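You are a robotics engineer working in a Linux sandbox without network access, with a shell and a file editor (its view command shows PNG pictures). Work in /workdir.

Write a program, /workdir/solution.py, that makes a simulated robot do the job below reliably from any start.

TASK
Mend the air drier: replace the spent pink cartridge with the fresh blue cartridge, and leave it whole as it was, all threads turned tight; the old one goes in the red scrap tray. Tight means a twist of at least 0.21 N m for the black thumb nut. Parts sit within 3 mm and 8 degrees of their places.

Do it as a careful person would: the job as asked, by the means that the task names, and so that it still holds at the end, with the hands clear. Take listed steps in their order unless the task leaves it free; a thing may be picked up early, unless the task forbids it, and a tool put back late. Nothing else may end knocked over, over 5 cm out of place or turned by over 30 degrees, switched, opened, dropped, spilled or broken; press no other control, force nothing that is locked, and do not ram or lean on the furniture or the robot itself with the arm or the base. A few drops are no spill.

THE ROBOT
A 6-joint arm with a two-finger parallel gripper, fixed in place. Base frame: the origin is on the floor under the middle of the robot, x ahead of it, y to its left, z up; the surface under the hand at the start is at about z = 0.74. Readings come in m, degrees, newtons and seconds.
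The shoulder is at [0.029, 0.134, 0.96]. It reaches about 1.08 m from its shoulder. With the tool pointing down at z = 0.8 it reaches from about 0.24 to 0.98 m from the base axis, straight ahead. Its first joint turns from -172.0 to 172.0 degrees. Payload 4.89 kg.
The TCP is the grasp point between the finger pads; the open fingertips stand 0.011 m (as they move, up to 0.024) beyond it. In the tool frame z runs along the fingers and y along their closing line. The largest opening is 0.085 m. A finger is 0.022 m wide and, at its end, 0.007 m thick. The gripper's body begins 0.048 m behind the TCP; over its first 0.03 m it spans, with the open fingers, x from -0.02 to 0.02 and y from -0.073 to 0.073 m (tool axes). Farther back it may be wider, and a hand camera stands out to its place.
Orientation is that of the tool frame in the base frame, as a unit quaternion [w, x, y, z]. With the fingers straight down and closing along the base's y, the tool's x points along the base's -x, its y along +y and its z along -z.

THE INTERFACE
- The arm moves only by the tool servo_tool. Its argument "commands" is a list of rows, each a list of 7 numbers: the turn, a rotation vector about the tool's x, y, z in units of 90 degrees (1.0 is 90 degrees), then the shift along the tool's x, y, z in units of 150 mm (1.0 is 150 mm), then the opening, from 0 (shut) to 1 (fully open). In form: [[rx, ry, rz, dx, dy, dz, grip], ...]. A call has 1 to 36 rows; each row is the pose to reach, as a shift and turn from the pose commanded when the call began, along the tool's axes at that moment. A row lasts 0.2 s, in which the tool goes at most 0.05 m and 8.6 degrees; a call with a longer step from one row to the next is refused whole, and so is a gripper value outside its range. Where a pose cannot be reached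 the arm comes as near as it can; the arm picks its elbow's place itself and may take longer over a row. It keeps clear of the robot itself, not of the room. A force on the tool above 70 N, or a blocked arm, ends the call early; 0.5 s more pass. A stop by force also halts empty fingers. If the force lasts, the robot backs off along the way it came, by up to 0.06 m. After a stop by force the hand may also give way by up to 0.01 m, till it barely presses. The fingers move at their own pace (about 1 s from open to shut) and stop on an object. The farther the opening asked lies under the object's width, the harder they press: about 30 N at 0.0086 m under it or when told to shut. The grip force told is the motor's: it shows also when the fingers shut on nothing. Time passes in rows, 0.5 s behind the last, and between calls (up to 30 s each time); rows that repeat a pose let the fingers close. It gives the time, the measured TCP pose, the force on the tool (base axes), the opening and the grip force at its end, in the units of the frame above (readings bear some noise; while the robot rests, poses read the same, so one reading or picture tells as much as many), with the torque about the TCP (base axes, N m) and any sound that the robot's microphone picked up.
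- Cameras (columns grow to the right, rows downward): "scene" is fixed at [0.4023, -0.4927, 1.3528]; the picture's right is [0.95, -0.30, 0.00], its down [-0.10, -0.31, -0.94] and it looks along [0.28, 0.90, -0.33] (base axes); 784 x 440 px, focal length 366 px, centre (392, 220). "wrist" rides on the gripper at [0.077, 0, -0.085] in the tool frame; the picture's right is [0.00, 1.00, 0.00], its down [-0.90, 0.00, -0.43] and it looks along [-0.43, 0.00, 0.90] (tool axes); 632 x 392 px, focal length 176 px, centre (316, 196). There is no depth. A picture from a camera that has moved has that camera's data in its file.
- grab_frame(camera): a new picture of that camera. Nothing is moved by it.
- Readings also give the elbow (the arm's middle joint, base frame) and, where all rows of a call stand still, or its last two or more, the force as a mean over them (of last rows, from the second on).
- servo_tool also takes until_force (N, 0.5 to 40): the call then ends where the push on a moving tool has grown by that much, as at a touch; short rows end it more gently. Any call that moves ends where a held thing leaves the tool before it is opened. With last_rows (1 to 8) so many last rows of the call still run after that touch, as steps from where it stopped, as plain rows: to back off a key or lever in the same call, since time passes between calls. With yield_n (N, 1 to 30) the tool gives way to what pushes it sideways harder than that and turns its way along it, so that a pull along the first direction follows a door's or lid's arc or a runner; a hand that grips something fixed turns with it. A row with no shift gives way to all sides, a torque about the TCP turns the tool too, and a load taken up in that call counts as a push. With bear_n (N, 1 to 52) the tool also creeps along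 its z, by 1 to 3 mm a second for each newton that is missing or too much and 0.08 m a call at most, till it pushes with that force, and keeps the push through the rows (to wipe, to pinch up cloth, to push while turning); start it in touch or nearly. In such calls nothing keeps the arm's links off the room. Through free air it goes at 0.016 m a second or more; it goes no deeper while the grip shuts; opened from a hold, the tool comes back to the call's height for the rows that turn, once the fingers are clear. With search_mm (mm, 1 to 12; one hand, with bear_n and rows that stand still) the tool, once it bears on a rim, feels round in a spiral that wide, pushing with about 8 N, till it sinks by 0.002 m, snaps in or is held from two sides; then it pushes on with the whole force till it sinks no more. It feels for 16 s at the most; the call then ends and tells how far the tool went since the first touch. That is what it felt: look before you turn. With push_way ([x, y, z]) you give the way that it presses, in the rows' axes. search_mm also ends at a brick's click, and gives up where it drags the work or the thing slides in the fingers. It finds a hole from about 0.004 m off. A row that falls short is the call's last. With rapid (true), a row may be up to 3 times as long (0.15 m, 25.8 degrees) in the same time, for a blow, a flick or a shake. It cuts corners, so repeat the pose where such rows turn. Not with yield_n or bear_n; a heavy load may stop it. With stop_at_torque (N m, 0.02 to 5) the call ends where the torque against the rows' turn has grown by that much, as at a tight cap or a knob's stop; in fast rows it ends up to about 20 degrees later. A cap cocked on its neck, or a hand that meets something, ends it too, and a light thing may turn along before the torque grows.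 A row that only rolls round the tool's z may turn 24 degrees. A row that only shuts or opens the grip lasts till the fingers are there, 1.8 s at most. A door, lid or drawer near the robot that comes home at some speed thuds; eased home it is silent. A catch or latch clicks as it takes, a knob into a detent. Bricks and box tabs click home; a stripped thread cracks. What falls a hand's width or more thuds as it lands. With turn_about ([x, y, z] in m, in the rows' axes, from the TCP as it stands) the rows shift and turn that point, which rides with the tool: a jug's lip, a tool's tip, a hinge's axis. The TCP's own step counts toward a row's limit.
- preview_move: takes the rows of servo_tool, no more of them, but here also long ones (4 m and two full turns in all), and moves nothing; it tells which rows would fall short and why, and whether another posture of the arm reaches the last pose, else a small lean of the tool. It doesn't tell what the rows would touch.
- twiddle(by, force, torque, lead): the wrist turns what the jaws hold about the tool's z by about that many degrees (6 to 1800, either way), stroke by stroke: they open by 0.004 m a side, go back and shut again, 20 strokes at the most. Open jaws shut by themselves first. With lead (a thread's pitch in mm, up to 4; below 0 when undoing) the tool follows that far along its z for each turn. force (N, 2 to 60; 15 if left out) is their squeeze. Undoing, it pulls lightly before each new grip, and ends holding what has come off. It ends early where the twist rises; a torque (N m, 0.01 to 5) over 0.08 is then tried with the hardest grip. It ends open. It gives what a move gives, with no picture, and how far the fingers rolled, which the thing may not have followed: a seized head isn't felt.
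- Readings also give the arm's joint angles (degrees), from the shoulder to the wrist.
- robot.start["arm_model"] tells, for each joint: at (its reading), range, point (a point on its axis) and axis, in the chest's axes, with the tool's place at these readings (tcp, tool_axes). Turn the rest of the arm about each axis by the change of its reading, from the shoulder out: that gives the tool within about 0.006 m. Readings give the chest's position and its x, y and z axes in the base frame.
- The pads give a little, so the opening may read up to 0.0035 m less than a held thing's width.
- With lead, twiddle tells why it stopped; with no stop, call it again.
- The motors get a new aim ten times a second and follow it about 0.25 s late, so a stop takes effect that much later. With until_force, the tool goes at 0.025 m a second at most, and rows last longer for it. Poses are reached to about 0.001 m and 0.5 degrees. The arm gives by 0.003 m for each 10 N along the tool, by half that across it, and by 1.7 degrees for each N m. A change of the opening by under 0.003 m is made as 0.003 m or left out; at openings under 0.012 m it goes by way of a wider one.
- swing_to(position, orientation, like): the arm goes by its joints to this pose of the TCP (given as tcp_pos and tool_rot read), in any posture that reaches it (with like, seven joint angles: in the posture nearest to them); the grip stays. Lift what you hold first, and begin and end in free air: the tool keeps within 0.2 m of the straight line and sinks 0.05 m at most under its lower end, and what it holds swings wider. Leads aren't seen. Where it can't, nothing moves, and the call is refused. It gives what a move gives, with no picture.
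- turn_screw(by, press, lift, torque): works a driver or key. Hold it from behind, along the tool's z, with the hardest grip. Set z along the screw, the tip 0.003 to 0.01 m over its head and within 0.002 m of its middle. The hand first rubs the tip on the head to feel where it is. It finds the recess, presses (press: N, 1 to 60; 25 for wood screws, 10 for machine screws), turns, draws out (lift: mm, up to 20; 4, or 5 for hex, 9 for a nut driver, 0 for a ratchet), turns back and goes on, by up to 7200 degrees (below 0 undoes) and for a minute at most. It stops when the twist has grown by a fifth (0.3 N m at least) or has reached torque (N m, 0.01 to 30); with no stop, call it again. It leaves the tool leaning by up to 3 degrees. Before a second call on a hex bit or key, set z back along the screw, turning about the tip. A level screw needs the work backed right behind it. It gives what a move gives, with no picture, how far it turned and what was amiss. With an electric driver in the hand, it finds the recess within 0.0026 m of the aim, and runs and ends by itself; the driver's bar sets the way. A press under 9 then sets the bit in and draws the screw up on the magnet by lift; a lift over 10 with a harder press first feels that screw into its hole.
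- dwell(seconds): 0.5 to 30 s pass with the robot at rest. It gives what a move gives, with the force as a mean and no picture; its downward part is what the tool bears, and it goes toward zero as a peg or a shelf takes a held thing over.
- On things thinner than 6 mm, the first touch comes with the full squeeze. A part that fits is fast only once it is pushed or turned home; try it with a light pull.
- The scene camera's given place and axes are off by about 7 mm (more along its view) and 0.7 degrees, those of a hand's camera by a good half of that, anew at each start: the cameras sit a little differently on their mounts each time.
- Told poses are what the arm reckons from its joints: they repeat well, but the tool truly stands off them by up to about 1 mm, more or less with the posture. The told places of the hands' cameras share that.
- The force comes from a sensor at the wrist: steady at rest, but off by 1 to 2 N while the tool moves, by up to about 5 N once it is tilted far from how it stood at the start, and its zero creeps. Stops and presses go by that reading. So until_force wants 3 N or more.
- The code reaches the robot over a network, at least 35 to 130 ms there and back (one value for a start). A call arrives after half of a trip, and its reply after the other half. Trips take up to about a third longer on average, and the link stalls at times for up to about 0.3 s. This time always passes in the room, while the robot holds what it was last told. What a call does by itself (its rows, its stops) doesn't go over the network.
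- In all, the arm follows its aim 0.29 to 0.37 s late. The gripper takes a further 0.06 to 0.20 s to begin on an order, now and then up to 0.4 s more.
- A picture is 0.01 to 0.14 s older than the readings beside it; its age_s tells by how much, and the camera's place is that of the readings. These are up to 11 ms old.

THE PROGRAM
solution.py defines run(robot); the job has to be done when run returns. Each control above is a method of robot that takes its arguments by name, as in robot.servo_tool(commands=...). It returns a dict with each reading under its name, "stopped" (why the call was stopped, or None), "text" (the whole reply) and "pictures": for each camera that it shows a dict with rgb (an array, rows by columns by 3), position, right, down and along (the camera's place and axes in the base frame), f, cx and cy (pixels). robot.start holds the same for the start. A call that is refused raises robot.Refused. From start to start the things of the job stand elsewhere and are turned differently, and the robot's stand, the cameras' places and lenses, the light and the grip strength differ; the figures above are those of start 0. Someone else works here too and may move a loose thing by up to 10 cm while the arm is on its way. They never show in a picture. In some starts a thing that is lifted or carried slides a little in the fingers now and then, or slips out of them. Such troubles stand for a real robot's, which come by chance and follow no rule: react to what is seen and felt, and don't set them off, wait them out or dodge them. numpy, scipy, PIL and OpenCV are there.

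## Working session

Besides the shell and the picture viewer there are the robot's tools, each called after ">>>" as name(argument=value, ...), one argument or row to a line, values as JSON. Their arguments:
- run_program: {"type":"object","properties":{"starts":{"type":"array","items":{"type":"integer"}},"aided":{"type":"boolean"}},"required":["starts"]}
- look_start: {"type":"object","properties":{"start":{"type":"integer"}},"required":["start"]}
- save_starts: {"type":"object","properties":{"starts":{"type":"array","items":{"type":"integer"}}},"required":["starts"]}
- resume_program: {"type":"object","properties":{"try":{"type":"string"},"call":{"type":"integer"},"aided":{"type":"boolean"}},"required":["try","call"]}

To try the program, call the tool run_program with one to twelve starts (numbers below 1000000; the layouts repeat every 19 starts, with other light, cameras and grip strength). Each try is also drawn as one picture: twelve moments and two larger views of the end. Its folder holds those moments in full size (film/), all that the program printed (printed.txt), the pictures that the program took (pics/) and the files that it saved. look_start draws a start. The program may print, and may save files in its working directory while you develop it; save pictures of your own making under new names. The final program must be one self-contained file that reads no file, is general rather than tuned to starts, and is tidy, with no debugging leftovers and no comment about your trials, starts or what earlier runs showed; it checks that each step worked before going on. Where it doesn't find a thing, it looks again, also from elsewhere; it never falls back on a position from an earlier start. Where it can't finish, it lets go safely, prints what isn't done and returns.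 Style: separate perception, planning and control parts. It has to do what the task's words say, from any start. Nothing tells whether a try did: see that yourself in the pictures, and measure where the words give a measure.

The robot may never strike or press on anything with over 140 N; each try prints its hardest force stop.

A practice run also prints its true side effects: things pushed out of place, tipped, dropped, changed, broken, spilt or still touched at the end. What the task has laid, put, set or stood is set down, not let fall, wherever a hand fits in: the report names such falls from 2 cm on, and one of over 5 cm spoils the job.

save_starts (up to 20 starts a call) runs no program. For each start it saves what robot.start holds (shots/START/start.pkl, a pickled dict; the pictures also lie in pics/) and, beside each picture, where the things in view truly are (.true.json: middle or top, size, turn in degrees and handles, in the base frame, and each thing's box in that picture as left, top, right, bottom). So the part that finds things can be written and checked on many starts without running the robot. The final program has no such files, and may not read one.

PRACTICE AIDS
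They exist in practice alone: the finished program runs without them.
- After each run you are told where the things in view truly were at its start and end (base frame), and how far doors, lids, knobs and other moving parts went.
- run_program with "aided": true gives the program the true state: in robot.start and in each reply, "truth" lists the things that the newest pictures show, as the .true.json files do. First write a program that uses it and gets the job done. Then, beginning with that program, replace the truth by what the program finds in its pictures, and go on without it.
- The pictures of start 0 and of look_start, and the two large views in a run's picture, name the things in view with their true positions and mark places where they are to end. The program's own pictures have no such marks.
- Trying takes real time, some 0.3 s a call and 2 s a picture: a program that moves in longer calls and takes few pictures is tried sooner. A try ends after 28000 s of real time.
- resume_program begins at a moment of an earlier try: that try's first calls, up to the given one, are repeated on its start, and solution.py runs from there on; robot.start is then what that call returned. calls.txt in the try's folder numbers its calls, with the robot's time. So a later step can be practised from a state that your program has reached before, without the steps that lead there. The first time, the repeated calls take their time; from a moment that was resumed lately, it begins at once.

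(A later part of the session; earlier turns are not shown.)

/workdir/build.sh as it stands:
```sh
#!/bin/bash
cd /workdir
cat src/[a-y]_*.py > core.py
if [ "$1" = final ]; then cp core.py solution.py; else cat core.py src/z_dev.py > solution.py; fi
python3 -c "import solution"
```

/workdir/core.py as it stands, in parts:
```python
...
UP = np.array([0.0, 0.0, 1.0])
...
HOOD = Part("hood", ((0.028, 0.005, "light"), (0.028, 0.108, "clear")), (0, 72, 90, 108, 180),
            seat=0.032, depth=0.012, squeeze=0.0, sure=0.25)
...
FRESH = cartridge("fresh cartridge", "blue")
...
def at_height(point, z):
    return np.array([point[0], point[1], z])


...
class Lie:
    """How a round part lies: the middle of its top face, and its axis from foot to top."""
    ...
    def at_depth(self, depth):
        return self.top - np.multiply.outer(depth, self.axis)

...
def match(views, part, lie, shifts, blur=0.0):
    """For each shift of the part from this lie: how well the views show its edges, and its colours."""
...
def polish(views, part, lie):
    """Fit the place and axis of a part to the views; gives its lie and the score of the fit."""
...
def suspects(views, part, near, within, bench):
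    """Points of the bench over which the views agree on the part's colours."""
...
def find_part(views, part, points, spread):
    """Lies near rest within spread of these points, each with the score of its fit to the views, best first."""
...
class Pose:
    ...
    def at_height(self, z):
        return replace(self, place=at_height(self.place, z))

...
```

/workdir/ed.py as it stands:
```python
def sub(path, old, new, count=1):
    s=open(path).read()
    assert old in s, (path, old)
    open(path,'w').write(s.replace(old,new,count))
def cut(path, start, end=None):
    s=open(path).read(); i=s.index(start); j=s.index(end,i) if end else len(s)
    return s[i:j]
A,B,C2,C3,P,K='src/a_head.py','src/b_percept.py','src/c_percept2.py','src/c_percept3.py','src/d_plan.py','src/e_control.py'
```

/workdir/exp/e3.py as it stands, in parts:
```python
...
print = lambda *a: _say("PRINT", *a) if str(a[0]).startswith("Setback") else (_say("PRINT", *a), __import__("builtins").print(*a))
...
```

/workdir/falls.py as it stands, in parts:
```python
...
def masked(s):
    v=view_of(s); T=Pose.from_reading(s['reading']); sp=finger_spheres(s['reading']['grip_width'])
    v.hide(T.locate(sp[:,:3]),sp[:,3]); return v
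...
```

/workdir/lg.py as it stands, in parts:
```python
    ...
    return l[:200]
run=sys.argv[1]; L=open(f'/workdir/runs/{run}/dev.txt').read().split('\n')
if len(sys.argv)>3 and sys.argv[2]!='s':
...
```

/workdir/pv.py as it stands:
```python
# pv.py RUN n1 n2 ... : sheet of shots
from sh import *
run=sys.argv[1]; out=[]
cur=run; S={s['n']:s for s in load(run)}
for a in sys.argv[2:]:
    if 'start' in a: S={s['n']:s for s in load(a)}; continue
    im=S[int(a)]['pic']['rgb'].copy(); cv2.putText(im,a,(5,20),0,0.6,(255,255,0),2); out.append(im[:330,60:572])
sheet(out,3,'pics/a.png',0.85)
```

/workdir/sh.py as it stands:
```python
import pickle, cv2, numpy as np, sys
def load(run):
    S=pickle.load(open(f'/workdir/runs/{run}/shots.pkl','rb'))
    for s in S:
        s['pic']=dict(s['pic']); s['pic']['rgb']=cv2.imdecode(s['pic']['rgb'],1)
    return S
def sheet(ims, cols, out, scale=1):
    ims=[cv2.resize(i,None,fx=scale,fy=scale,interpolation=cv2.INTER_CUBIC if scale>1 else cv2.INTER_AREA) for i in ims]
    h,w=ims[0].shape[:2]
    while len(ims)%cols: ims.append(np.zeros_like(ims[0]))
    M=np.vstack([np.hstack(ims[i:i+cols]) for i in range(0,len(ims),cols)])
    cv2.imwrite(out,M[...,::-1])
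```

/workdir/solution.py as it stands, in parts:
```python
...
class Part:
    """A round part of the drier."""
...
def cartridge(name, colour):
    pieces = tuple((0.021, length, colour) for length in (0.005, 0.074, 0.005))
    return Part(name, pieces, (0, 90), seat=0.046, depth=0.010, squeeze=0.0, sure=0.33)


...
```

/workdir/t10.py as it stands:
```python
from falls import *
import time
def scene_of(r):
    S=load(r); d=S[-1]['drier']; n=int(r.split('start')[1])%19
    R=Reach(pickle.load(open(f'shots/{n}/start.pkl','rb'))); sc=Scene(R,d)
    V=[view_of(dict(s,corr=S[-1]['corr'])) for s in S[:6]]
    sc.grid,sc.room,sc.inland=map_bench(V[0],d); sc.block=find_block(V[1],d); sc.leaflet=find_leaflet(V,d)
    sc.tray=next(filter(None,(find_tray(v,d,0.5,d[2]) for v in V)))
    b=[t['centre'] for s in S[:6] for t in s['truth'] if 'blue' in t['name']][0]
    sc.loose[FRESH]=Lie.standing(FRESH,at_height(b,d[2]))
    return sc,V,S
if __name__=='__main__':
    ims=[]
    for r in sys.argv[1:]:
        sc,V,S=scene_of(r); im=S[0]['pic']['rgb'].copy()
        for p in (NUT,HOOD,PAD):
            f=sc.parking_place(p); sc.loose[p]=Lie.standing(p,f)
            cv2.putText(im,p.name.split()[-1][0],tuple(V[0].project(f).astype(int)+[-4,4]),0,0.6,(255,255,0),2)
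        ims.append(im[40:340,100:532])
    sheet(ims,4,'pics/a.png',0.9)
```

>>> run_program(
  starts=[3,7,10,11,12,13,14,15,16,17,18],
  aided=true,
)

```text
start 3: the program ran to its end; ended at 1125 s after 358 calls; force stops 0; side effects: drier bowl on the floor; drier nut on the floor; picture: runs/039_start3/film.png
truly, at the start (base frame, m): red bowl seal middle [0.868, -0.288, 0.77], turned -135.0 degrees; fresh blue cartridge middle [0.794, -0.395, 0.782], turned -114.0 degrees; clear drier hood middle [0.868, -0.288, 0.828], turned -135.0 degrees; black thumb nut middle [0.868, -0.288, 0.895], turned -135.0 degrees; spent pink cartridge middle [0.868, -0.288, 0.828], turned -135.0 degrees; drier scrap top [0.677, -0.508, 0.744], turned -132.0 degrees
truly, at the end (base frame, m): red bowl seal middle [0.868, -0.288, 0.77], turned -135.0 degrees; felt pad middle [0.868, -0.289, 0.781], turned -135.0 degrees; fresh blue cartridge middle [0.754, -0.462, 0.785], turned -147.0 degrees; felt pad middle [0.871, -0.235, 0.772], turned -134.0 degrees; clear drier hood middle [0.756, 0.496, 0.028], turned -132.0 degrees; spent pink cartridge middle [0.672, -0.512, 0.786], turned 37.0 degrees; drier scrap top [0.671, -0.514, 0.744], turned -133.0 degrees
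Stuck: the fresh cartridge cannot be found.
Not done: fit the fresh cartridge; fit the felt pad; fit the hood; fit the thumb nut.

start 7: the program ran to its end; ended at 969 s after 277 calls; force stops 0; side effects: none; picture: runs/039_start7/film.png
truly, at the start (base frame, m): red bowl seal middle [0.833, -0.324, 0.77], turned -135.0 degrees; fresh blue cartridge middle [0.942, -0.204, 0.782], turned -76.0 degrees; clear drier hood middle [0.833, -0.324, 0.828], turned -135.0 degrees; black thumb nut middle [0.833, -0.324, 0.895], turned -135.0 degrees; spent pink cartridge middle [0.833, -0.324, 0.828], turned -135.0 degrees; drier scrap top [0.642, -0.543, 0.744], turned -132.0 degrees
truly, at the end (base frame, m): red bowl seal middle [0.834, -0.324, 0.77], turned -136.0 degrees; fresh blue cartridge middle [0.834, -0.324, 0.828], turned 65.0 degrees; clear drier hood middle [0.833, -0.324, 0.828], turned -133.0 degrees; black thumb nut middle [0.833, -0.324, 0.895], turned -26.0 degrees; spent pink cartridge middle [0.641, -0.544, 0.786], turned -132.0 degrees; drier scrap top [0.642, -0.543, 0.744], turned -132.0 degrees
The drier is mended.

start 10: the program ran to its end; ended at 1045 s after 283 calls; force stops 0; side effects: drier scrap was pushed out of place; drier fresh was dropped, not set down; drier bowl was dropped, not set down; drier spent was dropped, not set down; picture: runs/039_start10/film.png
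truly, at the start (base frame, m): red bowl seal middle [0.762, -0.395, 0.77], turned -135.0 degrees; fresh blue cartridge middle [0.912, -0.206, 0.782], turned 22.0 degrees; clear drier hood middle [0.762, -0.395, 0.828], turned -135.0 degrees; black thumb nut middle [0.762, -0.395, 0.895], turned -135.0 degrees; spent pink cartridge middle [0.762, -0.395, 0.828], turned -135.0 degrees; drier scrap top [0.571, -0.614, 0.744], turned -132.0 degrees
truly, at the end (base frame, m): red bowl seal middle [0.763, -0.395, 0.77], turned -136.0 degrees; fresh blue cartridge middle [0.762, -0.394, 0.828], turned 7.0 degrees; clear drier hood middle [0.763, -0.394, 0.828], turned -137.0 degrees; black thumb nut middle [0.762, -0.395, 0.895], turned -49.0 degrees; spent pink cartridge middle [0.535, -0.675, 0.786], turned -11.0 degrees; drier scrap top [0.532, -0.673, 0.744], turned -135.0 degrees
The drier is mended.

start 11: the program ran to its end; ended at 1083 s after 339 calls; force stops 0; side effects: none; picture: runs/039_start11/film.png
truly, at the start (base frame, m): red bowl seal middle [0.833, -0.253, 0.77], turned -135.0 degrees; fresh blue cartridge middle [0.809, -0.067, 0.782], turned 40.0 degrees; clear drier hood middle [0.833, -0.253, 0.828], turned -135.0 degrees; black thumb nut middle [0.833, -0.253, 0.895], turned -135.0 degrees; spent pink cartridge middle [0.833, -0.253, 0.828], turned -135.0 degrees; drier scrap top [0.642, -0.472, 0.744], turned -132.0 degrees
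truly, at the end (base frame, m): red bowl seal middle [0.833, -0.253, 0.77], turned -135.0 degrees; fresh blue cartridge middle [0.833, -0.253, 0.828], turned 40.0 degrees; clear drier hood middle [0.834, -0.254, 0.828], turned -134.0 degrees; black thumb nut middle [0.833, -0.253, 0.895], turned 171.0 degrees; spent pink cartridge middle [0.641, -0.473, 0.786], turned -137.0 degrees; drier scrap top [0.642, -0.472, 0.744], turned -132.0 degrees
The drier is mended.

start 12: the program ran to its end; ended at 914 s after 230 calls; force stops 0; side effects: none; picture: runs/039_start12/film.png
truly, at the start (base frame, m): red bowl seal middle [0.833, -0.253, 0.77], turned -135.0 degrees; fresh blue cartridge middle [0.967, -0.246, 0.782], turned 142.0 degrees; clear drier hood middle [0.833, -0.253, 0.828], turned -135.0 degrees; black thumb nut middle [0.833, -0.253, 0.895], turned -135.0 degrees; spent pink cartridge middle [0.833, -0.253, 0.828], turned -135.0 degrees; drier scrap top [0.642, -0.472, 0.744], turned -132.0 degrees
truly, at the end (base frame, m): red bowl seal middle [0.833, -0.253, 0.77], turned -135.0 degrees; fresh blue cartridge middle [0.833, -0.253, 0.828], turned 142.0 degrees; clear drier hood middle [0.833, -0.254, 0.828], turned -130.0 degrees; black thumb nut middle [0.833, -0.253, 0.895], turned -34.0 degrees; spent pink cartridge middle [0.641, -0.473, 0.786], turned -134.0 degrees; drier scrap top [0.642, -0.472, 0.744], turned -132.0 degrees
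The drier is mended.

start 13: the program ran to its end; ended at 682 s after 195 calls; force stops 0; side effects: drier fresh on the floor; picture: runs/039_start13/film.png
truly, at the start (base frame, m): red bowl seal middle [0.762, -0.182, 0.77], turned -135.0 degrees; fresh blue cartridge middle [0.949, 0.05, 0.782], turned 134.0 degrees; clear drier hood middle [0.762, -0.182, 0.828], turned -135.0 degrees; black thumb nut middle [0.762, -0.182, 0.895], turned -135.0 degrees; spent pink cartridge middle [0.762, -0.182, 0.828], turned -135.0 degrees; drier scrap top [0.571, -0.402, 0.744], turned -132.0 degrees; red scrap tray middle [0.571, -0.402, 0.755], turned -132.0 degrees
truly, at the end (base frame, m): red bowl seal middle [0.762, -0.182, 0.77], turned -135.0 degrees; felt pad middle [0.763, -0.182, 0.781], turned -135.0 degrees; fresh blue cartridge middle [-1.355, -1.62, 0.021], turned -139.0 degrees; felt pad middle [0.705, -0.116, 0.744], turned -133.0 degrees; clear drier hood middle [0.597, -0.202, 0.797], turned -134.0 degrees; black thumb nut middle [0.809, -0.08, 0.75], turned -119.0 degrees; spent pink cartridge middle [0.571, -0.403, 0.786], turned -134.0 degrees; drier scrap top [0.571, -0.402, 0.744], turned -132.0 degrees
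Stuck: the fresh cartridge cannot be found.
Not done: fit the fresh cartridge; fit the felt pad; fit the hood; fit the thumb nut.

start 14: the program ran to its end; ended at 920 s after 239 calls; force stops 0; side effects: none; picture: runs/039_start14/film.png
truly, at the start (base frame, m): red bowl seal middle [0.798, -0.218, 0.77], turned -135.0 degrees; fresh blue cartridge middle [0.925, -0.216, 0.782], turned 43.0 degrees; clear drier hood middle [0.798, -0.218, 0.828], turned -135.0 degrees; black thumb nut middle [0.798, -0.218, 0.895], turned -135.0 degrees; spent pink cartridge middle [0.798, -0.218, 0.828], turned -135.0 degrees; drier scrap top [0.607, -0.437, 0.744], turned -132.0 degrees
truly, at the end (base frame, m): red bowl seal middle [0.798, -0.218, 0.77], turned -135.0 degrees; fresh blue cartridge middle [0.798, -0.218, 0.828], turned 43.0 degrees; clear drier hood middle [0.798, -0.218, 0.828], turned -134.0 degrees; black thumb nut middle [0.798, -0.218, 0.895], turned -62.0 degrees; spent pink cartridge middle [0.606, -0.439, 0.786], turned -115.0 degrees; drier scrap top [0.607, -0.437, 0.744], turned -132.0 degrees
The drier is mended.

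start 15: the program ran to its end; ended at 784 s after 229 calls; force stops 0; side effects: drier bowl on the floor; picture: runs/039_start15/film.png
truly, at the start (base frame, m): red bowl seal middle [0.727, -0.218, 0.77], turned -135.0 degrees; felt pad middle [0.727, -0.218, 0.781], turned -135.0 degrees; fresh blue cartridge middle [0.833, -0.084, 0.782], turned -91.0 degrees; felt pad middle [0.727, -0.218, 0.874], turned -135.0 degrees; clear drier hood middle [0.727, -0.218, 0.828], turned -135.0 degrees; black thumb nut middle [0.727, -0.218, 0.895], turned -135.0 degrees; spent pink cartridge middle [0.727, -0.218, 0.828], turned -135.0 degrees; drier scrap top [0.536, -0.437, 0.744], turned -132.0 degrees
truly, at the end (base frame, m): red bowl seal middle [0.727, -0.218, 0.77], turned -135.0 degrees; fresh blue cartridge middle [0.726, -0.218, 0.828], turned -93.0 degrees; felt pad middle [0.727, -0.218, 0.874], turned -134.0 degrees; clear drier hood middle [0.489, 0.468, 0.028], turned -160.0 degrees; black thumb nut middle [0.577, -0.257, 0.75], turned -71.0 degrees; spent pink cartridge middle [0.535, -0.438, 0.786], turned -134.0 degrees; drier scrap top [0.536, -0.437, 0.744], turned -132.0 degrees
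Stuck: the hood cannot be found.
Not done: fit the hood; fit the thumb nut.

start 16: the program ran to its end; ended at 972 s after 299 calls; force stops 0; side effects: none; picture: runs/039_start16/film.png
truly, at the start (base frame, m): red bowl seal middle [0.833, -0.253, 0.77], turned -135.0 degrees; fresh blue cartridge middle [0.956, -0.247, 0.782], turned 86.0 degrees; clear drier hood middle [0.833, -0.253, 0.828], turned -135.0 degrees; black thumb nut middle [0.833, -0.253, 0.895], turned -135.0 degrees; spent pink cartridge middle [0.833, -0.253, 0.828], turned -135.0 degrees; drier scrap top [0.642, -0.472, 0.744], turned -132.0 degrees
truly, at the end (base frame, m): red bowl seal middle [0.833, -0.253, 0.77], turned -135.0 degrees; fresh blue cartridge middle [0.833, -0.253, 0.828], turned 82.0 degrees; felt pad middle [0.833, -0.253, 0.874], turned 104.0 degrees; clear drier hood middle [0.695, -0.045, 0.797], turned -24.0 degrees; black thumb nut middle [0.89, -0.104, 0.75], turned -120.0 degrees; spent pink cartridge middle [0.645, -0.46, 0.786], turned 79.0 degrees; drier scrap top [0.642, -0.472, 0.744], turned -132.0 degrees
Stuck: the hood cannot be found.
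Not done: fit the hood; fit the thumb nut.

start 17: the program ran to its end; ended at 1104 s after 318 calls; force stops 0; side effects: none; picture: runs/039_start17/film.png
truly, at the start (base frame, m): red bowl seal middle [0.768, 0.41, 0.77], turned -90.0 degrees; felt pad middle [0.768, 0.41, 0.781], turned -90.0 degrees; fresh blue cartridge middle [0.8, 0.256, 0.782], turned 73.0 degrees; clear drier hood middle [0.768, 0.41, 0.828], turned -90.0 degrees; black thumb nut middle [0.768, 0.41, 0.895], turned -90.0 degrees; spent pink cartridge middle [0.768, 0.41, 0.828], turned -90.0 degrees; drier scrap top [0.788, 0.12, 0.744], turned -87.0 degrees; red scrap tray middle [0.788, 0.12, 0.755], turned -87.0 degrees
truly, at the end (base frame, m): red bowl seal middle [0.768, 0.41, 0.77], turned -90.0 degrees; felt pad middle [0.768, 0.41, 0.781], turned -90.0 degrees; fresh blue cartridge middle [0.768, 0.41, 0.828], turned -48.0 degrees; clear drier hood middle [0.768, 0.41, 0.828], turned -110.0 degrees; black thumb nut middle [0.768, 0.41, 0.895], turned -25.0 degrees; spent pink cartridge middle [0.787, 0.122, 0.786], turned -127.0 degrees; drier scrap top [0.788, 0.12, 0.744], turned -87.0 degrees
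The drier is mended.

start 18: the program ran to its end; ended at 981 s after 265 calls; force stops 0; side effects: none; picture: runs/039_start18/film.png
truly, at the start (base frame, m): red bowl seal middle [0.762, -0.183, 0.77], turned -135.0 degrees; fresh blue cartridge middle [0.713, 0.006, 0.782], turned -178.0 degrees; clear drier hood middle [0.762, -0.183, 0.828], turned -135.0 degrees; black thumb nut middle [0.762, -0.183, 0.895], turned -135.0 degrees; spent pink cartridge middle [0.762, -0.183, 0.828], turned -135.0 degrees; drier scrap top [0.571, -0.402, 0.744], turned -132.0 degrees; red scrap tray middle [0.571, -0.402, 0.755], turned -132.0 degrees
truly, at the end (base frame, m): red bowl seal middle [0.762, -0.183, 0.77], turned -135.0 degrees; fresh blue cartridge middle [0.763, -0.183, 0.828], turned -15.0 degrees; clear drier hood middle [0.763, -0.183, 0.828], turned -135.0 degrees; black thumb nut middle [0.762, -0.183, 0.895], turned -40.0 degrees; spent pink cartridge middle [0.57, -0.399, 0.786], turned -130.0 degrees; drier scrap top [0.571, -0.402, 0.744], turned -132.0 degrees
The drier is mended.
```

```bash
cd /workdir && python3 drops.py '039_start3' '039_start10' '039_start13' '039_start15' '039_start16' | cut -c1-420; grep -h "out of reach\|run into itself\|did not get there" runs/039_*/dev.txt | cut -c1-160 | head -5
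```

```text
039_start3
  25 DROP nut r43 h181 nut(r861 z-724 t90):NONE 
  89 DROP hood r28 h195 hood(r791 z-712 t90):NONE 
  154 DROP pad r71 h170 pad(r52 z32 t0):e1/10 
  176 DROP pink r91 h121 pink(r177 z21 t90):e1/90 pink(r170 z21 t90):e2/90 pink(r182 z42 t0):e1/2 
  281 DROP blue r201 h35 blue(r209 z45 t38):NONE [Stuck: fresh cartridge cannot be found.]
039_start10
  25 DROP nut r130 h55 nut(r168 z9 t0):e1/3 
  47 DROP hood r0 h155 rod 
  73 DROP pad r26 h180 rod 
  96 DROP pink r52 h196 pink(r234 z20 t90):e2/90 
  160 DROP blue r0 h195 blue(r151 z20 t90):e1/90
039_start13
  25 DROP nut r85 h161 nut(r113 z10 t180):e1/178 
  47 DROP hood r0 h127 rod 
  75 DROP pad r91 h100 pad(r88 z4 t0):e1/7 
  96 DROP pink r0 h125 rod 
  123 DROP blue r79 h138 blue(r2559 z-719 t90):NONE [Stuck: fresh cartridge cannot be found.]
039_start15
  25 DROP nut r161 h20 nut(r155 z9 t0):e1/7 
  49 DROP hood r119 h35 hood(r726 z-713 t90):NONE 
  115 DROP pad r83 h124 pad(r70 z3 t0):e2/2 
  136 DROP pink r0 h144 rod 
  163 DROP blue r171 h36 blue(r170 z41 t0):e2/3 rod [Stuck: hood cannot be found.]
039_start16
  25 DROP nut r130 h46 nut(r159 z10 t180):e0/177 
  48 DROP hood r53 h195 hood(r161 z57 t180):NONE 
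  127 DROP pad r53 h176 pad(r40 z41 t155):e1/24 
  159 DROP pink r53 h196 pink(r0 z235 t0):e250/90 [fingers missed felt pad] pad(r121 z4 t0):e1/4 
  264 DROP pad r97 h65 pad(r117 z4 t0):e1/6 [Stuck: hood cannot be found.]
```

```bash
cd /workdir && grep -n "'tray'" runs/039_start10/dev.txt | sed -E "s/.*\('tray', (\([^)]*\)).*/\1/" | tr '\n' ' '; grep -n "'tray'\|DROP\|drag" runs/039_start10/dev.txt | cut -c1-60 | head -20; python3 - <<'E'
from sh import *
S=load('039_start16'); print([(s['n'],s['where'][-28:]) for s in S if 48<s['n']<75])
S=load('039_start3'); print([(s['n']) for s in S if 281<s['n']<310])
E
```

```text
(0.571, -0.614, 0.755) (0.535, -0.667, 0.755) (0.532, -0.673, 0.755) 5:      T [('tray', (0.571, -0.614, 0.755), 0)]
34:DROP thumb nut [-0.129 -0.016  0.055]
65:DROP hood [ 0.    -0.     0.155]
104:DROP felt pad [-0.02   0.017  0.18 ]
138:      T [('pink', (0.613, -0.575, 0.763), 92), ('tray', 
139:DROP spent cartridge [-0.03  -0.043  0.196]
173:      T [('pink', (0.616, -0.582, 0.761), 90), ('tray', 
216:DROP fresh cartridge [-0.     0.     0.195]
[(59, 'bench>leads>sweep>study>look'), (61, 'bench>leads>sweep>study>look'), (63, 'bench>leads>sweep>study>look'), (65, 'over>search_bench>study>look'), (67, 'over>search_bench>study>look'), (69, 'over>search_bench>study>look'), (71, 'earch_bench>leads>study>look'), (73, 'earch_bench>leads>study>look')]
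[287, 289, 291, 293, 295, 297, 299, 301, 303, 305, 307, 309]
```

```bash
cd /workdir && python3 pv.py 039_start16 65 67 69 039_start3 293 295 297 && python3 -c "
import cv2; i=cv2.imread('pics/a.png'); cv2.imwrite('pics/a.png',cv2.resize(i,None,fx=0.85,fy=0.85,interpolation=cv2.INTER_AREA))"; cat t16.py | head -30
```

```text
from t10 import *
def explain(sc,part):
    grips, spheres = list(sc.grips_round(part)), hand_spheres(part.opening); ob=sc.obstacles([part])
    for e,p in sorted(grips,key=lambda g:(g[1].yaw,g[1].tilt))[::3]:
        g=Grasp.of(part,sc.loose[part],p); out=[]
        for lean in (0,-45,45):
            rest=g.tool_for(np.zeros(3),0.0,lean); out.append((round(rest.tilt),round(1000*(rest.locate(spheres[:,:3])[:,2]-spheres[:,3]).min())))
        c=np.vstack([p.locate(spheres[:,:3]),sc.reach.wrist(p)])[:,None]; r=np.append(spheres[:,3],[WRIST_RADIUS]*3)[:,None]
        G=np.hypot(np.maximum(apart(c,ob)-ob[:,2],0),np.maximum(c[...,2]-ob[:,3],0))-r
        i,j=np.unravel_index(G.argmin(),G.shape)
        print(round(p.yaw),p.tilt,round(1000*sc.gap(p,spheres,ob)),round(1000*sc.gap(p.shifted(UP*.07),spheres,ob)),'sph',i,'ob',np.round(ob[j]-[*sc.drier[:2],0,sc.bench],3),out)
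if __name__=='__main__':
    sc,V,S=scene_of('022_start5'); S={s['n']:s for s in S}
    sc.stack={FRESH:sc.seated(FRESH)}; sc.loose={HOOD:Lie.standing(HOOD,np.array([.345,.603,sc.bench]))}
    sc.loose[NUT]=Lie.resting(NUT,np.array([.199,.737,sc.bench]),46,0)
    lie=find_part([masked(S[n]) for n in (205,207,209)],PAD,[np.array([.273,.831,sc.bench])],0.012)[0][0]
    sc.loose[PAD]=right_way_round(PAD,lie,0); print(sc.loose[PAD],sc.block,sc.rescue_grip(PAD))
    explain(sc,PAD)
```

View /workdir/pics/a.png

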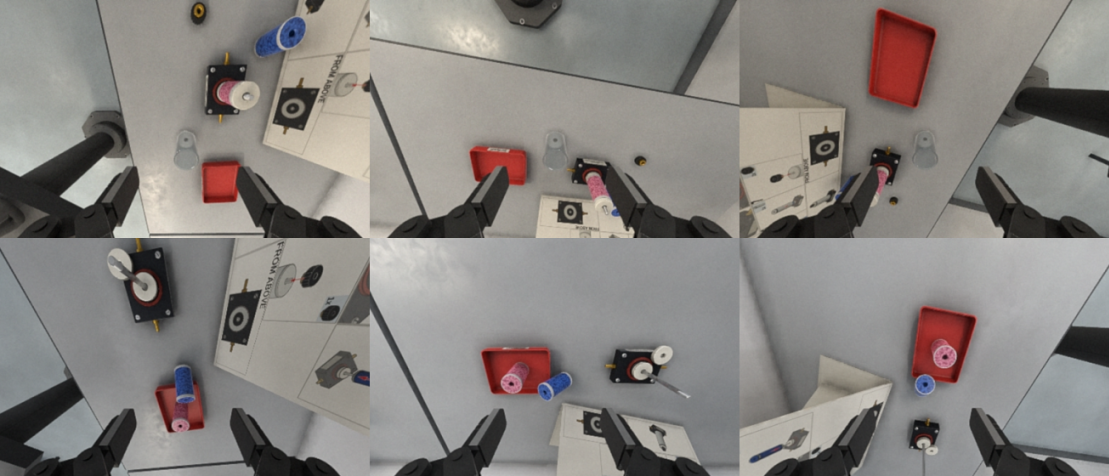

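```bash
cd /workdir && ./build.sh final && sed -n 1,25p t10.py | cut -c1-200; cat > t35.py <<'E'
from t10 import *
import re,ast
def truth(run,name,upto):
    n=0; last=None
    for l in open(f'runs/{run}/dev.txt'):
        m=re.match(r'(\d+) ',l)
        if m: n=int(m[1])
        if n>upto: break
        if l.startswith('      T'):
            for a,c,t in ast.literal_eval(l[8:]):
                if a==name: last=(np.array(c),t)
    return last
def show(r): return [(np.round(l.at_depth(p.height/2),3).tolist(),round(l.lean),round(float(s),2)) for l,s in r[:4]]
S={s['n']:s for s in load('039_start16')}; p=HOOD; c,t=truth('039_start16','hood',70); print(c,t)
for ns in ((59,61,63),(65,67,69),(71,73,75)):
    V=[masked(S[n]) for n in ns]
    print(ns,show(find_part(V,p,[at_height(c,0.74)],0.012)), np.round(suspects(V,p,c,0.3,0.74),3).tolist())
    print('   at truth',match(V,p,Lie(c-UP*p.height/2,-UP),np.zeros((1,3)),0.5), polish(V,p,Lie(c-UP*p.height/2,-UP))[1])
S={s['n']:s for s in load('039_start3')}; c,t=truth('039_start3','blue',300); print(c,t)
for leans in ((0,90),(0,40,90),(0,35,65,90)):
    p=replace(FRESH,leans=leans)
    for ns in ((287,289,291),(293,295,297)):
        V=[masked(S[n]) for n in ns]; print(leans,ns,show(find_part(V,p,[at_height(c,0.74)],0.012)))
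E
python3 t35.py
```

```text
from falls import *
import time
def scene_of(r):
    S=load(r); d=S[-1]['drier']; n=int(r.split('start')[1])%19
    R=Reach(pickle.load(open(f'shots/{n}/start.pkl','rb'))); sc=Scene(R,d)
    V=[view_of(dict(s,corr=S[-1]['corr'])) for s in S[:6]]
    sc.grid,sc.room,sc.inland=map_bench(V[0],d); sc.block=find_block(V[1],d); sc.leaflet=find_leaflet(V,d)
    sc.tray=next(filter(None,(find_tray(v,d,0.5,d[2]) for v in V)))
    b=[t['centre'] for s in S[:6] for t in s['truth'] if 'blue' in t['name']][0]
    sc.loose[FRESH]=Lie.standing(FRESH,at_height(b,d[2]))
    return sc,V,S
if __name__=='__main__':
    ims=[]
    for r in sys.argv[1:]:
        sc,V,S=scene_of(r); im=S[0]['pic']['rgb'].copy()
        for p in (NUT,HOOD,PAD):
            f=sc.parking_place(p); sc.loose[p]=Lie.standing(p,f)
            cv2.putText(im,p.name.split()[-1][0],tuple(V[0].project(f).astype(int)+[-4,4]),0,0.6,(255,255,0),2)
        ims.append(im[40:340,100:532])
    sheet(ims,4,'pics/a.png',0.9)
[ 0.674 -0.281  0.797] 180
(59, 61, 63) [([0.673, -0.28, 0.797], 179, 0.26), ([0.673, -0.28, 0.798], 1, 0.18), ([0.674, -0.294, 0.783], 72, 0.01), ([0.676, -0.291, 0.783], 109, -0.0)] [[0.674, -0.281, 0.74], [0.834, -0.451, 0.74], [0.909, -0.521, 0.74], [0.854, -0.451, 0.74], [0.674, -0.281, 0.74], [0.499, -0.186, 0.74], [0.944, -0.541, 0.74]]
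   at truth (array([0.31583929]), array([-0.28864055])) 0.26008516972342094
(65, 67, 69) [([0.674, -0.281, 0.8], 0, 0.17), ([0.674, -0.281, 0.797], 180, 0.16), ([0.665, -0.29, 0.787], 75, 0.08), ([0.674, -0.293, 0.779], 69, 0.05)] [[0.669, -0.281, 0.74], [0.944, -0.321, 0.74], [0.834, -0.371, 0.74], [0.374, -0.141, 0.74], [0.859, -0.436, 0.74], [0.954, -0.336, 0.74], [0.879, -0.471, 0.74], [0.674, -0.286, 0.74]]
   at truth (array([0.29407215]), array([-0.46424213])) 0.15713409459619612
(71, 73, 75) [([0.674, -0.28, 0.797], 180, 0.17), ([0.674, -0.28, 0.799], 0, 0.08), ([0.666, -0.273, 0.784], 109, -0.0), ([0.666, -0.277, 0.787], 107, -0.02)] [[0.504, -0.166, 0.74], [0.829, -0.256, 0.74], [0.974, -0.331, 0.74], [0.429, -0.136, 0.74]]
   at truth (array([0.24216955]), array([-0.35972003])) 0.17684707304050712
[ 0.754 -0.462  0.785] 38
(0, 90) (287, 289, 291) [([0.762, -0.454, 0.78], 7, 0.25), ([0.76, -0.465, 0.769], 76, 0.24), ([0.759, -0.459, 0.762], 86, 0.21), ([0.759, -0.459, 0.762], 94, 0.21)]
(0, 90) (293, 295, 297) [([0.747, -0.464, 0.768], 71, 0.26), ([0.763, -0.453, 0.778], 7, 0.26), ([0.752, -0.464, 0.758], 108, 0.25), ([0.755, -0.457, 0.757], 88, 0.19)]
(0, 40, 90) (287, 289, 291) [([0.754, -0.462, 0.782], 37, 0.65), ([0.754, -0.463, 0.782], 37, 0.65), ([0.754, -0.462, 0.785], 35, 0.65), ([0.753, -0.466, 0.778], 28, 0.64)]
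(0, 40, 90) (293, 295, 297) [([0.755, -0.462, 0.785], 35, 0.69), ([0.754, -0.461, 0.785], 36, 0.69), ([0.755, -0.462, 0.783], 37, 0.68), ([0.753, -0.462, 0.784], 33, 0.67)]
(0, 35, 65, 90) (287, 289, 291) [([0.754, -0.462, 0.782], 37, 0.65), ([0.754, -0.462, 0.784], 35, 0.65), ([0.754, -0.462, 0.784], 34, 0.65), ([0.754, -0.462, 0.784], 34, 0.65)]
(0, 35, 65, 90) (293, 295, 297) [([0.755, -0.462, 0.785], 35, 0.69), ([0.755, -0.461, 0.785], 36, 0.69), ([0.755, -0.462, 0.783], 37, 0.68), ([0.753, -0.463, 0.783], 31, 0.66)]
```

```bash
cd /workdir && python3 - <<'E'
from ed import *
sub(A,"return Part(name, pieces, (0, 90), seat","return Part(name, pieces, (0, 40, 90), seat")
E
./build.sh final && awk 'length>120' solution.py | wc -l && (python3 -m pyflakes solution.py 2>/dev/null || true) && diff v1/final_025.py solution.py | grep '^>' | cut -c3- | head -150; cp solution.py v1/final_040.py
```

```text
0
    return Part(name, pieces, (0, 40, 90), seat=0.046, depth=0.010, squeeze=0.0, sure=0.33)
MOST_ROUNDS, MOST_KNOCKS = 60, 2
WRIST_RADIUS, EASY_REACH, SIDE_LEANS = 0.065, 0.84, (-45.0, 62.0)
def find_tray(view, near, within, bench, whole=False):
    """Middle and azimuth of the red tray, by matching its rim; if asked, only where nearly the whole of it shows."""
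    return best[1:] if best[0] > (1.25 if whole else 0.6) else None
    def resting_leans(self):
        """The leans, upright first, at which the part can be set down with the hand clear of the bench."""
        spheres = hand_spheres(self.part.opening)
        for lean in np.array([0, -1, 1]) * (45 if self.part is PAD else 90):
            tool = self.tool_for(np.zeros(3), 0.0, lean)
            if abs(tool.tilt) < 76 and (tool.locate(spheres[:, :3])[:, 2] - spheres[:, 3]).min() > -0.001:
                yield lean

    def wrist_allows(self, pose):
        """Whether the last joint is within its range, and the tool leans little enough to keep off the forearm."""
        outer, inner, _ = self.wrist(pose)
        sideways = np.degrees(np.arcsin(np.clip(pose.axes[:, 2] @ heading(azimuth + 90), -1, 1)))
        return abs(last) < 168 and SIDE_LEANS[0] < sideways < SIDE_LEANS[1]

    def allows(self, pose):
        outer, _, forearm = self.wrist(pose)
                and abs(self.azimuth(outer)) < 165 and self.wrist_allows(pose))
        """The pose, tilted less and moved toward the middle of the arm's range as far as is needed to reach it."""
        eased = (replace(pose, tilt=share * pose.tilt) for share in np.linspace(1, 0, 31))
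        pose = next(filter(self.wrist_allows, eased), pose)
        self.tried = []     # the poses in which the fingers have been at a part since they last got hold of one
    def is_untried(self, pose):
        return all(pose.distance(other) > 0.013 or abs(pose.axes[:, 1] @ other.axes[:, 1]) < 0.94
                   for other in self.tried)

    def upright_grip(self, part, lie, lift):
        """A pose to grip a standing part in, and the same lifted; after a miss it comes from another side."""
        turn = (0, 60, -60)[len(self.tried) % 3]
        """Untried poses, each with its effort, in which the fingers would close across the axis of a fallen part."""
                if self.is_untried(pose) and Grasp.of(part, lie, pose).clears_palm():
        """A pose to grip a fallen part in, and the same lifted; None if the part is hemmed in.
        Grips come first that let the part be set down upright."""
        options = {}
        for effort, pose in self.grips_round(part):
            grasp = Grasp.of(part, self.loose[part], pose)
            for lean in grasp.resting_leans():
                option = effort + (grasp.tilt - lean) ** 2 / 200, [pose, pose.shifted(UP * 0.07)]
                options.setdefault((abs(lean), lean), []).append(option)
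        grips = (self.clearest(options[key], hand_spheres(part.opening), [part, *without]) for key in sorted(options))
        return next(filter(None, grips), None)
            if self.is_untried(onto.shifted(way)):
                options.append((effort, [onto.shifted(UP * 0.03), onto, onto.shifted(way)]))
    def free_places(self, part):
        """Places on the bench for the part, best first: near the drier, with room round them for the hand."""
        return [place for place, _ in peaks(-cost, self.grid, -np.inf, 0.05, 25)]

    def parking_place(self, grasp):
        """A free place at which the hand can set the held part down, and the lean that the part has there."""
        for lean, place in product(grasp.resting_leans(), self.free_places(grasp.part)):
            with suppress(Setback):
                self.resting_yaw(grasp, place, None, lean)
                return place, lean
        raise Setback(f"there is no room on the bench for the {grasp.part.name}")

    def shun(self, place):
        self.room[apart(self.grid, place) < 0.04] = 0
        self.knocks = 0
    def _servo(self, poses, options):
        rows = [self._row(pose) for pose in poses]
        steep = any(abs(pose.tilt) > 35 for pose in poses)
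        if steep and "robot's body" in self.robot.preview_move(commands=rows)["text"]:
            raise Setback("the arm would run into itself")
        self.reading = self.robot.servo_tool(commands=rows, **options)

            self._servo(chunk, options)
                self._count_knock()
    def _count_knock(self):
        if "passed its limit" in (self.reading["stopped"] or ""):
            self.knocks += 1
            if self.knocks > MOST_KNOCKS:
                raise Impasse("the hand keeps running into something")

        return self.reading["stopped"] or ""
        """Look, and note where the tray and the standing parts are now; gives the parts that were seen."""
        if scene.tray is not None:
            scene.tray = find_tray(view, scene.tray[0], 0.13, scene.bench, whole=True) or scene.tray
        if self.arm.pose.distance(goal) > CLEARANCE:
            raise Setback("the hand did not get there")
        """From above, close the open fingers on the part."""
            self.scene.tried.append(pose)
        self.scene.tried.clear()
    def park(self):
        """Set the held part down on a free place of the bench, as nearly upright as the hand can."""
        place, lean = self.scene.parking_place(self.grasp)
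        try:
            self.set_down(place, lean)
        finally:
            if self.grasp is not None:
                self.scene.shun(place)
            grip = scene.stands(part) and scene.upright_grip(part, lie, part.depth + 0.055)
        """Pick up a part that has fallen, and set it down in a free place."""
        pose, hover = grip
        self.park()
        self.scene.tried.append(away)
        """Undo the nut and lift it off; where it binds, it gets one turn the other way first."""
            stop = self.arm.twiddle(by=-1800, force=20, lead=-THREAD_PITCH_MM)
            if "too hard" in stop:
                self.arm.twiddle(by=360, force=15, lead=THREAD_PITCH_MM, torque=TIGHT_TORQUE)
            elif stop or self.arm.holds(NUT):
            self.tight = "rose to the torque" in stop
        if not (grip := scene.upright_grip(part, lie, lift)):
        with suppress(Setback, Impasse, self.robot.Refused):
```

>>> run_program(
  starts=[60001,60002,60003,60004,60005,60006,60007,60008,60009,60010,60011,60012],
)

```text
start 60001: the program ran to its end; ended at 700 s after 143 calls; force stops 0; side effects: none; picture: runs/040_start60001/film.png
truly, at the start (base frame, m): red bowl seal middle [0.762, -0.182, 0.77], turned -135.0 degrees; fresh blue cartridge middle [0.713, 0.006, 0.782], turned -177.0 degrees; clear drier hood middle [0.762, -0.182, 0.828], turned -135.0 degrees; black thumb nut middle [0.762, -0.182, 0.895], turned -135.0 degrees; spent pink cartridge middle [0.762, -0.182, 0.828], turned -135.0 degrees; drier scrap top [0.571, -0.402, 0.744], turned -132.0 degrees
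truly, at the end (base frame, m): red bowl seal middle [0.762, -0.182, 0.77], turned -135.0 degrees; fresh blue cartridge middle [0.762, -0.182, 0.828], turned -176.0 degrees; clear drier hood middle [0.762, -0.182, 0.828], turned -135.0 degrees; black thumb nut middle [0.762, -0.182, 0.895], turned -43.0 degrees; spent pink cartridge middle [0.571, -0.402, 0.786], turned -135.0 degrees; drier scrap top [0.571, -0.402, 0.744], turned -132.0 degrees
The drier is mended.

start 60002: the program ran to its end; ended at 676 s after 142 calls; force stops 0; side effects: none; picture: runs/040_start60002/film.png
truly, at the start (base frame, m): red bowl seal middle [0.668, 0.41, 0.77], turned -90.0 degrees; felt pad middle [0.668, 0.41, 0.781], turned -90.0 degrees; fresh blue cartridge middle [0.561, 0.534, 0.782], turned 79.0 degrees; clear drier hood middle [0.668, 0.41, 0.828], turned -90.0 degrees; black thumb nut middle [0.668, 0.41, 0.895], turned -90.0 degrees; spent pink cartridge middle [0.668, 0.41, 0.828], turned -90.0 degrees; drier scrap top [0.688, 0.12, 0.744], turned -87.0 degrees; red scrap tray middle [0.688, 0.12, 0.755], turned -87.0 degrees
truly, at the end (base frame, m): red bowl seal middle [0.668, 0.41, 0.77], turned -90.0 degrees; felt pad middle [0.668, 0.41, 0.781], turned -90.0 degrees; fresh blue cartridge middle [0.668, 0.411, 0.828], turned 79.0 degrees; clear drier hood middle [0.668, 0.41, 0.828], turned -90.0 degrees; black thumb nut middle [0.668, 0.41, 0.895], turned -9.0 degrees; spent pink cartridge middle [0.688, 0.123, 0.786], turned -90.0 degrees; drier scrap top [0.688, 0.12, 0.744], turned -87.0 degrees; leaflet middle [0.87, 0.489, 0.873], turned -85.0 degrees; red scrap tray middle [0.688, 0.12, 0.755], turned -87.0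 degrees
The drier is mended.

start 60003: the program ran to its end; ended at 663 s after 141 calls; force stops 0; side effects: none; picture: runs/040_start60003/film.png
truly, at the start (base frame, m): red bowl seal middle [0.798, -0.218, 0.77], turned -135.0 degrees; fresh blue cartridge middle [0.698, -0.264, 0.782], turned -25.0 degrees; clear drier hood middle [0.798, -0.218, 0.828], turned -135.0 degrees; black thumb nut middle [0.798, -0.218, 0.895], turned -135.0 degrees; spent pink cartridge middle [0.798, -0.218, 0.828], turned -135.0 degrees; drier scrap top [0.607, -0.437, 0.744], turned -132.0 degrees
truly, at the end (base frame, m): red bowl seal middle [0.798, -0.218, 0.77], turned -135.0 degrees; fresh blue cartridge middle [0.797, -0.217, 0.828], turned -25.0 degrees; clear drier hood middle [0.799, -0.218, 0.828], turned -135.0 degrees; black thumb nut middle [0.798, -0.218, 0.895], turned -36.0 degrees; spent pink cartridge middle [0.606, -0.438, 0.786], turned -135.0 degrees; drier scrap top [0.607, -0.437, 0.744], turned -132.0 degrees
The drier is mended.

start 60004: the program ran to its end; ended at 724 s after 165 calls; force stops 0; side effects: none; picture: runs/040_start60004/film.png
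truly, at the start (base frame, m): red bowl seal middle [0.618, 0.41, 0.77], turned -90.0 degrees; fresh blue cartridge middle [0.582, 0.551, 0.782], turned 160.0 degrees; clear drier hood middle [0.618, 0.41, 0.828], turned -90.0 degrees; black thumb nut middle [0.618, 0.41, 0.895], turned -90.0 degrees; spent pink cartridge middle [0.618, 0.41, 0.828], turned -90.0 degrees; drier scrap top [0.638, 0.12, 0.744], turned -87.0 degrees
truly, at the end (base frame, m): red bowl seal middle [0.618, 0.41, 0.77], turned -90.0 degrees; fresh blue cartridge middle [0.618, 0.409, 0.828], turned 160.0 degrees; clear drier hood middle [0.619, 0.41, 0.828], turned -87.0 degrees; black thumb nut middle [0.618, 0.41, 0.895], turned -18.0 degrees; spent pink cartridge middle [0.638, 0.122, 0.786], turned -102.0 degrees; drier scrap top [0.638, 0.12, 0.744], turned -87.0 degrees; red scrap tray middle [0.638, 0.12, 0.755], turned -87.0 degrees
Setback: the spent cartridge has left the fingers.
Setback: the hood has left the fingers.
The drier is mended.

start 60005: the program ran to its end; ended at 750 s after 167 calls; force stops 0; side effects: none; picture: runs/040_start60005/film.png
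truly, at the start (base frame, m): red bowl seal middle [0.868, -0.288, 0.77], turned -135.0 degrees; fresh blue cartridge middle [0.794, -0.395, 0.782], turned -114.0 degrees; clear drier hood middle [0.868, -0.288, 0.828], turned -135.0 degrees; black thumb nut middle [0.868, -0.288, 0.895], turned -135.0 degrees; spent pink cartridge middle [0.868, -0.288, 0.828], turned -135.0 degrees; drier scrap top [0.677, -0.508, 0.744], turned -132.0 degrees
truly, at the end (base frame, m): red bowl seal middle [0.868, -0.289, 0.77], turned -135.0 degrees; fresh blue cartridge middle [0.869, -0.289, 0.828], turned -114.0 degrees; clear drier hood middle [0.868, -0.289, 0.828], turned 135.0 degrees; black thumb nut middle [0.868, -0.288, 0.895], turned -38.0 degrees; spent pink cartridge middle [0.677, -0.51, 0.786], turned -135.0 degrees; drier scrap top [0.677, -0.508, 0.744], turned -132.0 degrees
Setback: the felt pad has left the fingers.
The drier is mended.

start 60006: the program ran to its end; ended at 676 s after 142 calls; force stops 0; side effects: none; picture: runs/040_start60006/film.png
truly, at the start (base frame, m): fresh blue cartridge middle [0.671, -0.314, 0.782], turned -104.0 degrees; clear drier hood middle [0.833, -0.253, 0.828], turned -135.0 degrees; black thumb nut middle [0.833, -0.253, 0.895], turned -135.0 degrees; spent pink cartridge middle [0.833, -0.253, 0.828], turned -135.0 degrees; drier scrap top [0.642, -0.472, 0.744], turned -132.0 degrees
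truly, at the end (base frame, m): red bowl seal middle [0.833, -0.253, 0.77], turned -135.0 degrees; fresh blue cartridge middle [0.833, -0.253, 0.828], turned -104.0 degrees; clear drier hood middle [0.834, -0.254, 0.828], turned -135.0 degrees; black thumb nut middle [0.833, -0.253, 0.895], turned -43.0 degrees; spent pink cartridge middle [0.641, -0.473, 0.786], turned -135.0 degrees; drier scrap top [0.642, -0.472, 0.744], turned -132.0 degrees
Setback: the felt pad has left the fingers.
The drier is mended.

start 60007: the program ran to its end; ended at 672 s after 142 calls; force stops 0; side effects: none; picture: runs/040_start60007/film.png
truly, at the start (base frame, m): red bowl seal middle [0.324, 0.762, 0.77], turned -45.0 degrees; felt pad middle [0.324, 0.762, 0.781], turned -45.0 degrees; fresh blue cartridge middle [0.109, 0.945, 0.782], turned 123.0 degrees; felt pad middle [0.324, 0.762, 0.874], turned -45.0 degrees; clear drier hood middle [0.324, 0.762, 0.828], turned -45.0 degrees; black thumb nut middle [0.324, 0.762, 0.895], turned -45.0 degrees; spent pink cartridge middle [0.324, 0.762, 0.828], turned -45.0 degrees; drier scrap top [0.543, 0.571, 0.744], turned -42.0 degrees
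truly, at the end (base frame, m): red bowl seal middle [0.324, 0.762, 0.77], turned -45.0 degrees; fresh blue cartridge middle [0.324, 0.762, 0.828], turned 123.0 degrees; clear drier hood middle [0.324, 0.763, 0.828], turned -45.0 degrees; black thumb nut middle [0.324, 0.762, 0.895], turned 53.0 degrees; spent pink cartridge middle [0.543, 0.571, 0.786], turned -45.0 degrees; drier scrap top [0.543, 0.571, 0.744], turned -42.0 degrees; leaflet middle [0.436, 0.931, 0.873], turned -57.0 degrees
The drier is mended.

start 60008: the program ran to its end; ended at 677 s after 143 calls; force stops 0; side effects: none; picture: runs/040_start60008/film.png
truly, at the start (base frame, m): red bowl seal middle [0.727, -0.218, 0.77], turned -135.0 degrees; felt pad middle [0.727, -0.218, 0.781], turned -135.0 degrees; fresh blue cartridge middle [0.726, -0.096, 0.782], turned 125.0 degrees; clear drier hood middle [0.727, -0.218, 0.828], turned -135.0 degrees; black thumb nut middle [0.727, -0.218, 0.895], turned -135.0 degrees; spent pink cartridge middle [0.727, -0.218, 0.828], turned -135.0 degrees; drier scrap top [0.536, -0.437, 0.744], turned -132.0 degrees
truly, at the end (base frame, m): red bowl seal middle [0.727, -0.218, 0.77], turned -135.0 degrees; fresh blue cartridge middle [0.726, -0.218, 0.828], turned 125.0 degrees; clear drier hood middle [0.727, -0.217, 0.828], turned -135.0 degrees; black thumb nut middle [0.727, -0.218, 0.895], turned -49.0 degrees; spent pink cartridge middle [0.535, -0.438, 0.786], turned -135.0 degrees; drier scrap top [0.536, -0.437, 0.744], turned -132.0 degrees
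The drier is mended.

start 60009: the program ran to its end; ended at 684 s after 145 calls; force stops 0; side effects: none; picture: runs/040_start60009/film.png
truly, at the start (base frame, m): red bowl seal middle [0.833, -0.324, 0.77], turned -135.0 degrees; fresh blue cartridge middle [0.942, -0.204, 0.782], turned -76.0 degrees; clear drier hood middle [0.833, -0.324, 0.828], turned -135.0 degrees; black thumb nut middle [0.833, -0.324, 0.895], turned -135.0 degrees; spent pink cartridge middle [0.833, -0.324, 0.828], turned -135.0 degrees; drier scrap top [0.642, -0.543, 0.744], turned -132.0 degrees
truly, at the end (base frame, m): red bowl seal middle [0.832, -0.323, 0.77], turned -135.0 degrees; fresh blue cartridge middle [0.834, -0.324, 0.828], turned -76.0 degrees; clear drier hood middle [0.833, -0.323, 0.828], turned -134.0 degrees; black thumb nut middle [0.833, -0.324, 0.895], turned -43.0 degrees; spent pink cartridge middle [0.641, -0.544, 0.786], turned -135.0 degrees; drier scrap top [0.642, -0.543, 0.744], turned -132.0 degrees
The drier is mended.

start 60010: the program ran to its end; ended at 703 s after 155 calls; force stops 0; side effects: none; picture: runs/040_start60010/film.png
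truly, at the start (base frame, m): red bowl seal middle [0.727, -0.288, 0.77], turned -135.0 degrees; fresh blue cartridge middle [0.735, -0.094, 0.782], turned 174.0 degrees; clear drier hood middle [0.727, -0.288, 0.828], turned -135.0 degrees; black thumb nut middle [0.727, -0.288, 0.895], turned -135.0 degrees; spent pink cartridge middle [0.727, -0.288, 0.828], turned -135.0 degrees; drier scrap top [0.536, -0.508, 0.744], turned -132.0 degrees
truly, at the end (base frame, m): red bowl seal middle [0.727, -0.289, 0.77], turned -135.0 degrees; fresh blue cartridge middle [0.726, -0.288, 0.828], turned 174.0 degrees; clear drier hood middle [0.727, -0.288, 0.828], turned -135.0 degrees; black thumb nut middle [0.727, -0.288, 0.895], turned -63.0 degrees; spent pink cartridge middle [0.535, -0.508, 0.786], turned -135.0 degrees; drier scrap top [0.536, -0.508, 0.744], turned -132.0 degrees
The drier is mended.

start 60011: the program ran to its end; ended at 672 s after 142 calls; force stops 0; side effects: none; picture: runs/040_start60011/film.png
truly, at the start (base frame, m): red bowl seal middle [0.762, -0.253, 0.77], turned -135.0 degrees; fresh blue cartridge middle [0.932, -0.158, 0.782], turned 161.0 degrees; clear drier hood middle [0.762, -0.253, 0.828], turned -135.0 degrees; black thumb nut middle [0.762, -0.253, 0.895], turned -135.0 degrees; spent pink cartridge middle [0.762, -0.253, 0.828], turned -135.0 degrees; drier scrap top [0.571, -0.472, 0.744], turned -132.0 degrees
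truly, at the end (base frame, m): red bowl seal middle [0.762, -0.253, 0.77], turned -135.0 degrees; fresh blue cartridge middle [0.762, -0.254, 0.828], turned 161.0 degrees; clear drier hood middle [0.763, -0.254, 0.828], turned -135.0 degrees; black thumb nut middle [0.762, -0.253, 0.895], turned -37.0 degrees; spent pink cartridge middle [0.57, -0.473, 0.786], turned -132.0 degrees; drier scrap top [0.571, -0.472, 0.744], turned -132.0 degrees
The drier is mended.

start 60012: the program ran to its end; ended at 703 s after 145 calls; force stops 0; side effects: none; picture: runs/040_start60012/film.png
truly, at the start (base frame, m): red bowl seal middle [0.762, -0.395, 0.77], turned -135.0 degrees; fresh blue cartridge middle [0.912, -0.206, 0.782], turned 22.0 degrees; clear drier hood middle [0.762, -0.395, 0.828], turned -135.0 degrees; black thumb nut middle [0.762, -0.395, 0.895], turned -135.0 degrees; spent pink cartridge middle [0.762, -0.395, 0.828], turned -135.0 degrees; drier scrap top [0.571, -0.614, 0.744], turned -132.0 degrees
truly, at the end (base frame, m): red bowl seal middle [0.762, -0.394, 0.77], turned -135.0 degrees; fresh blue cartridge middle [0.762, -0.394, 0.828], turned 22.0 degrees; clear drier hood middle [0.762, -0.394, 0.828], turned -136.0 degrees; black thumb nut middle [0.762, -0.395, 0.895], turned -62.0 degrees; spent pink cartridge middle [0.57, -0.615, 0.786], turned -135.0 degrees; drier scrap top [0.571, -0.614, 0.744], turned -132.0 degrees
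The drier is mended.
```

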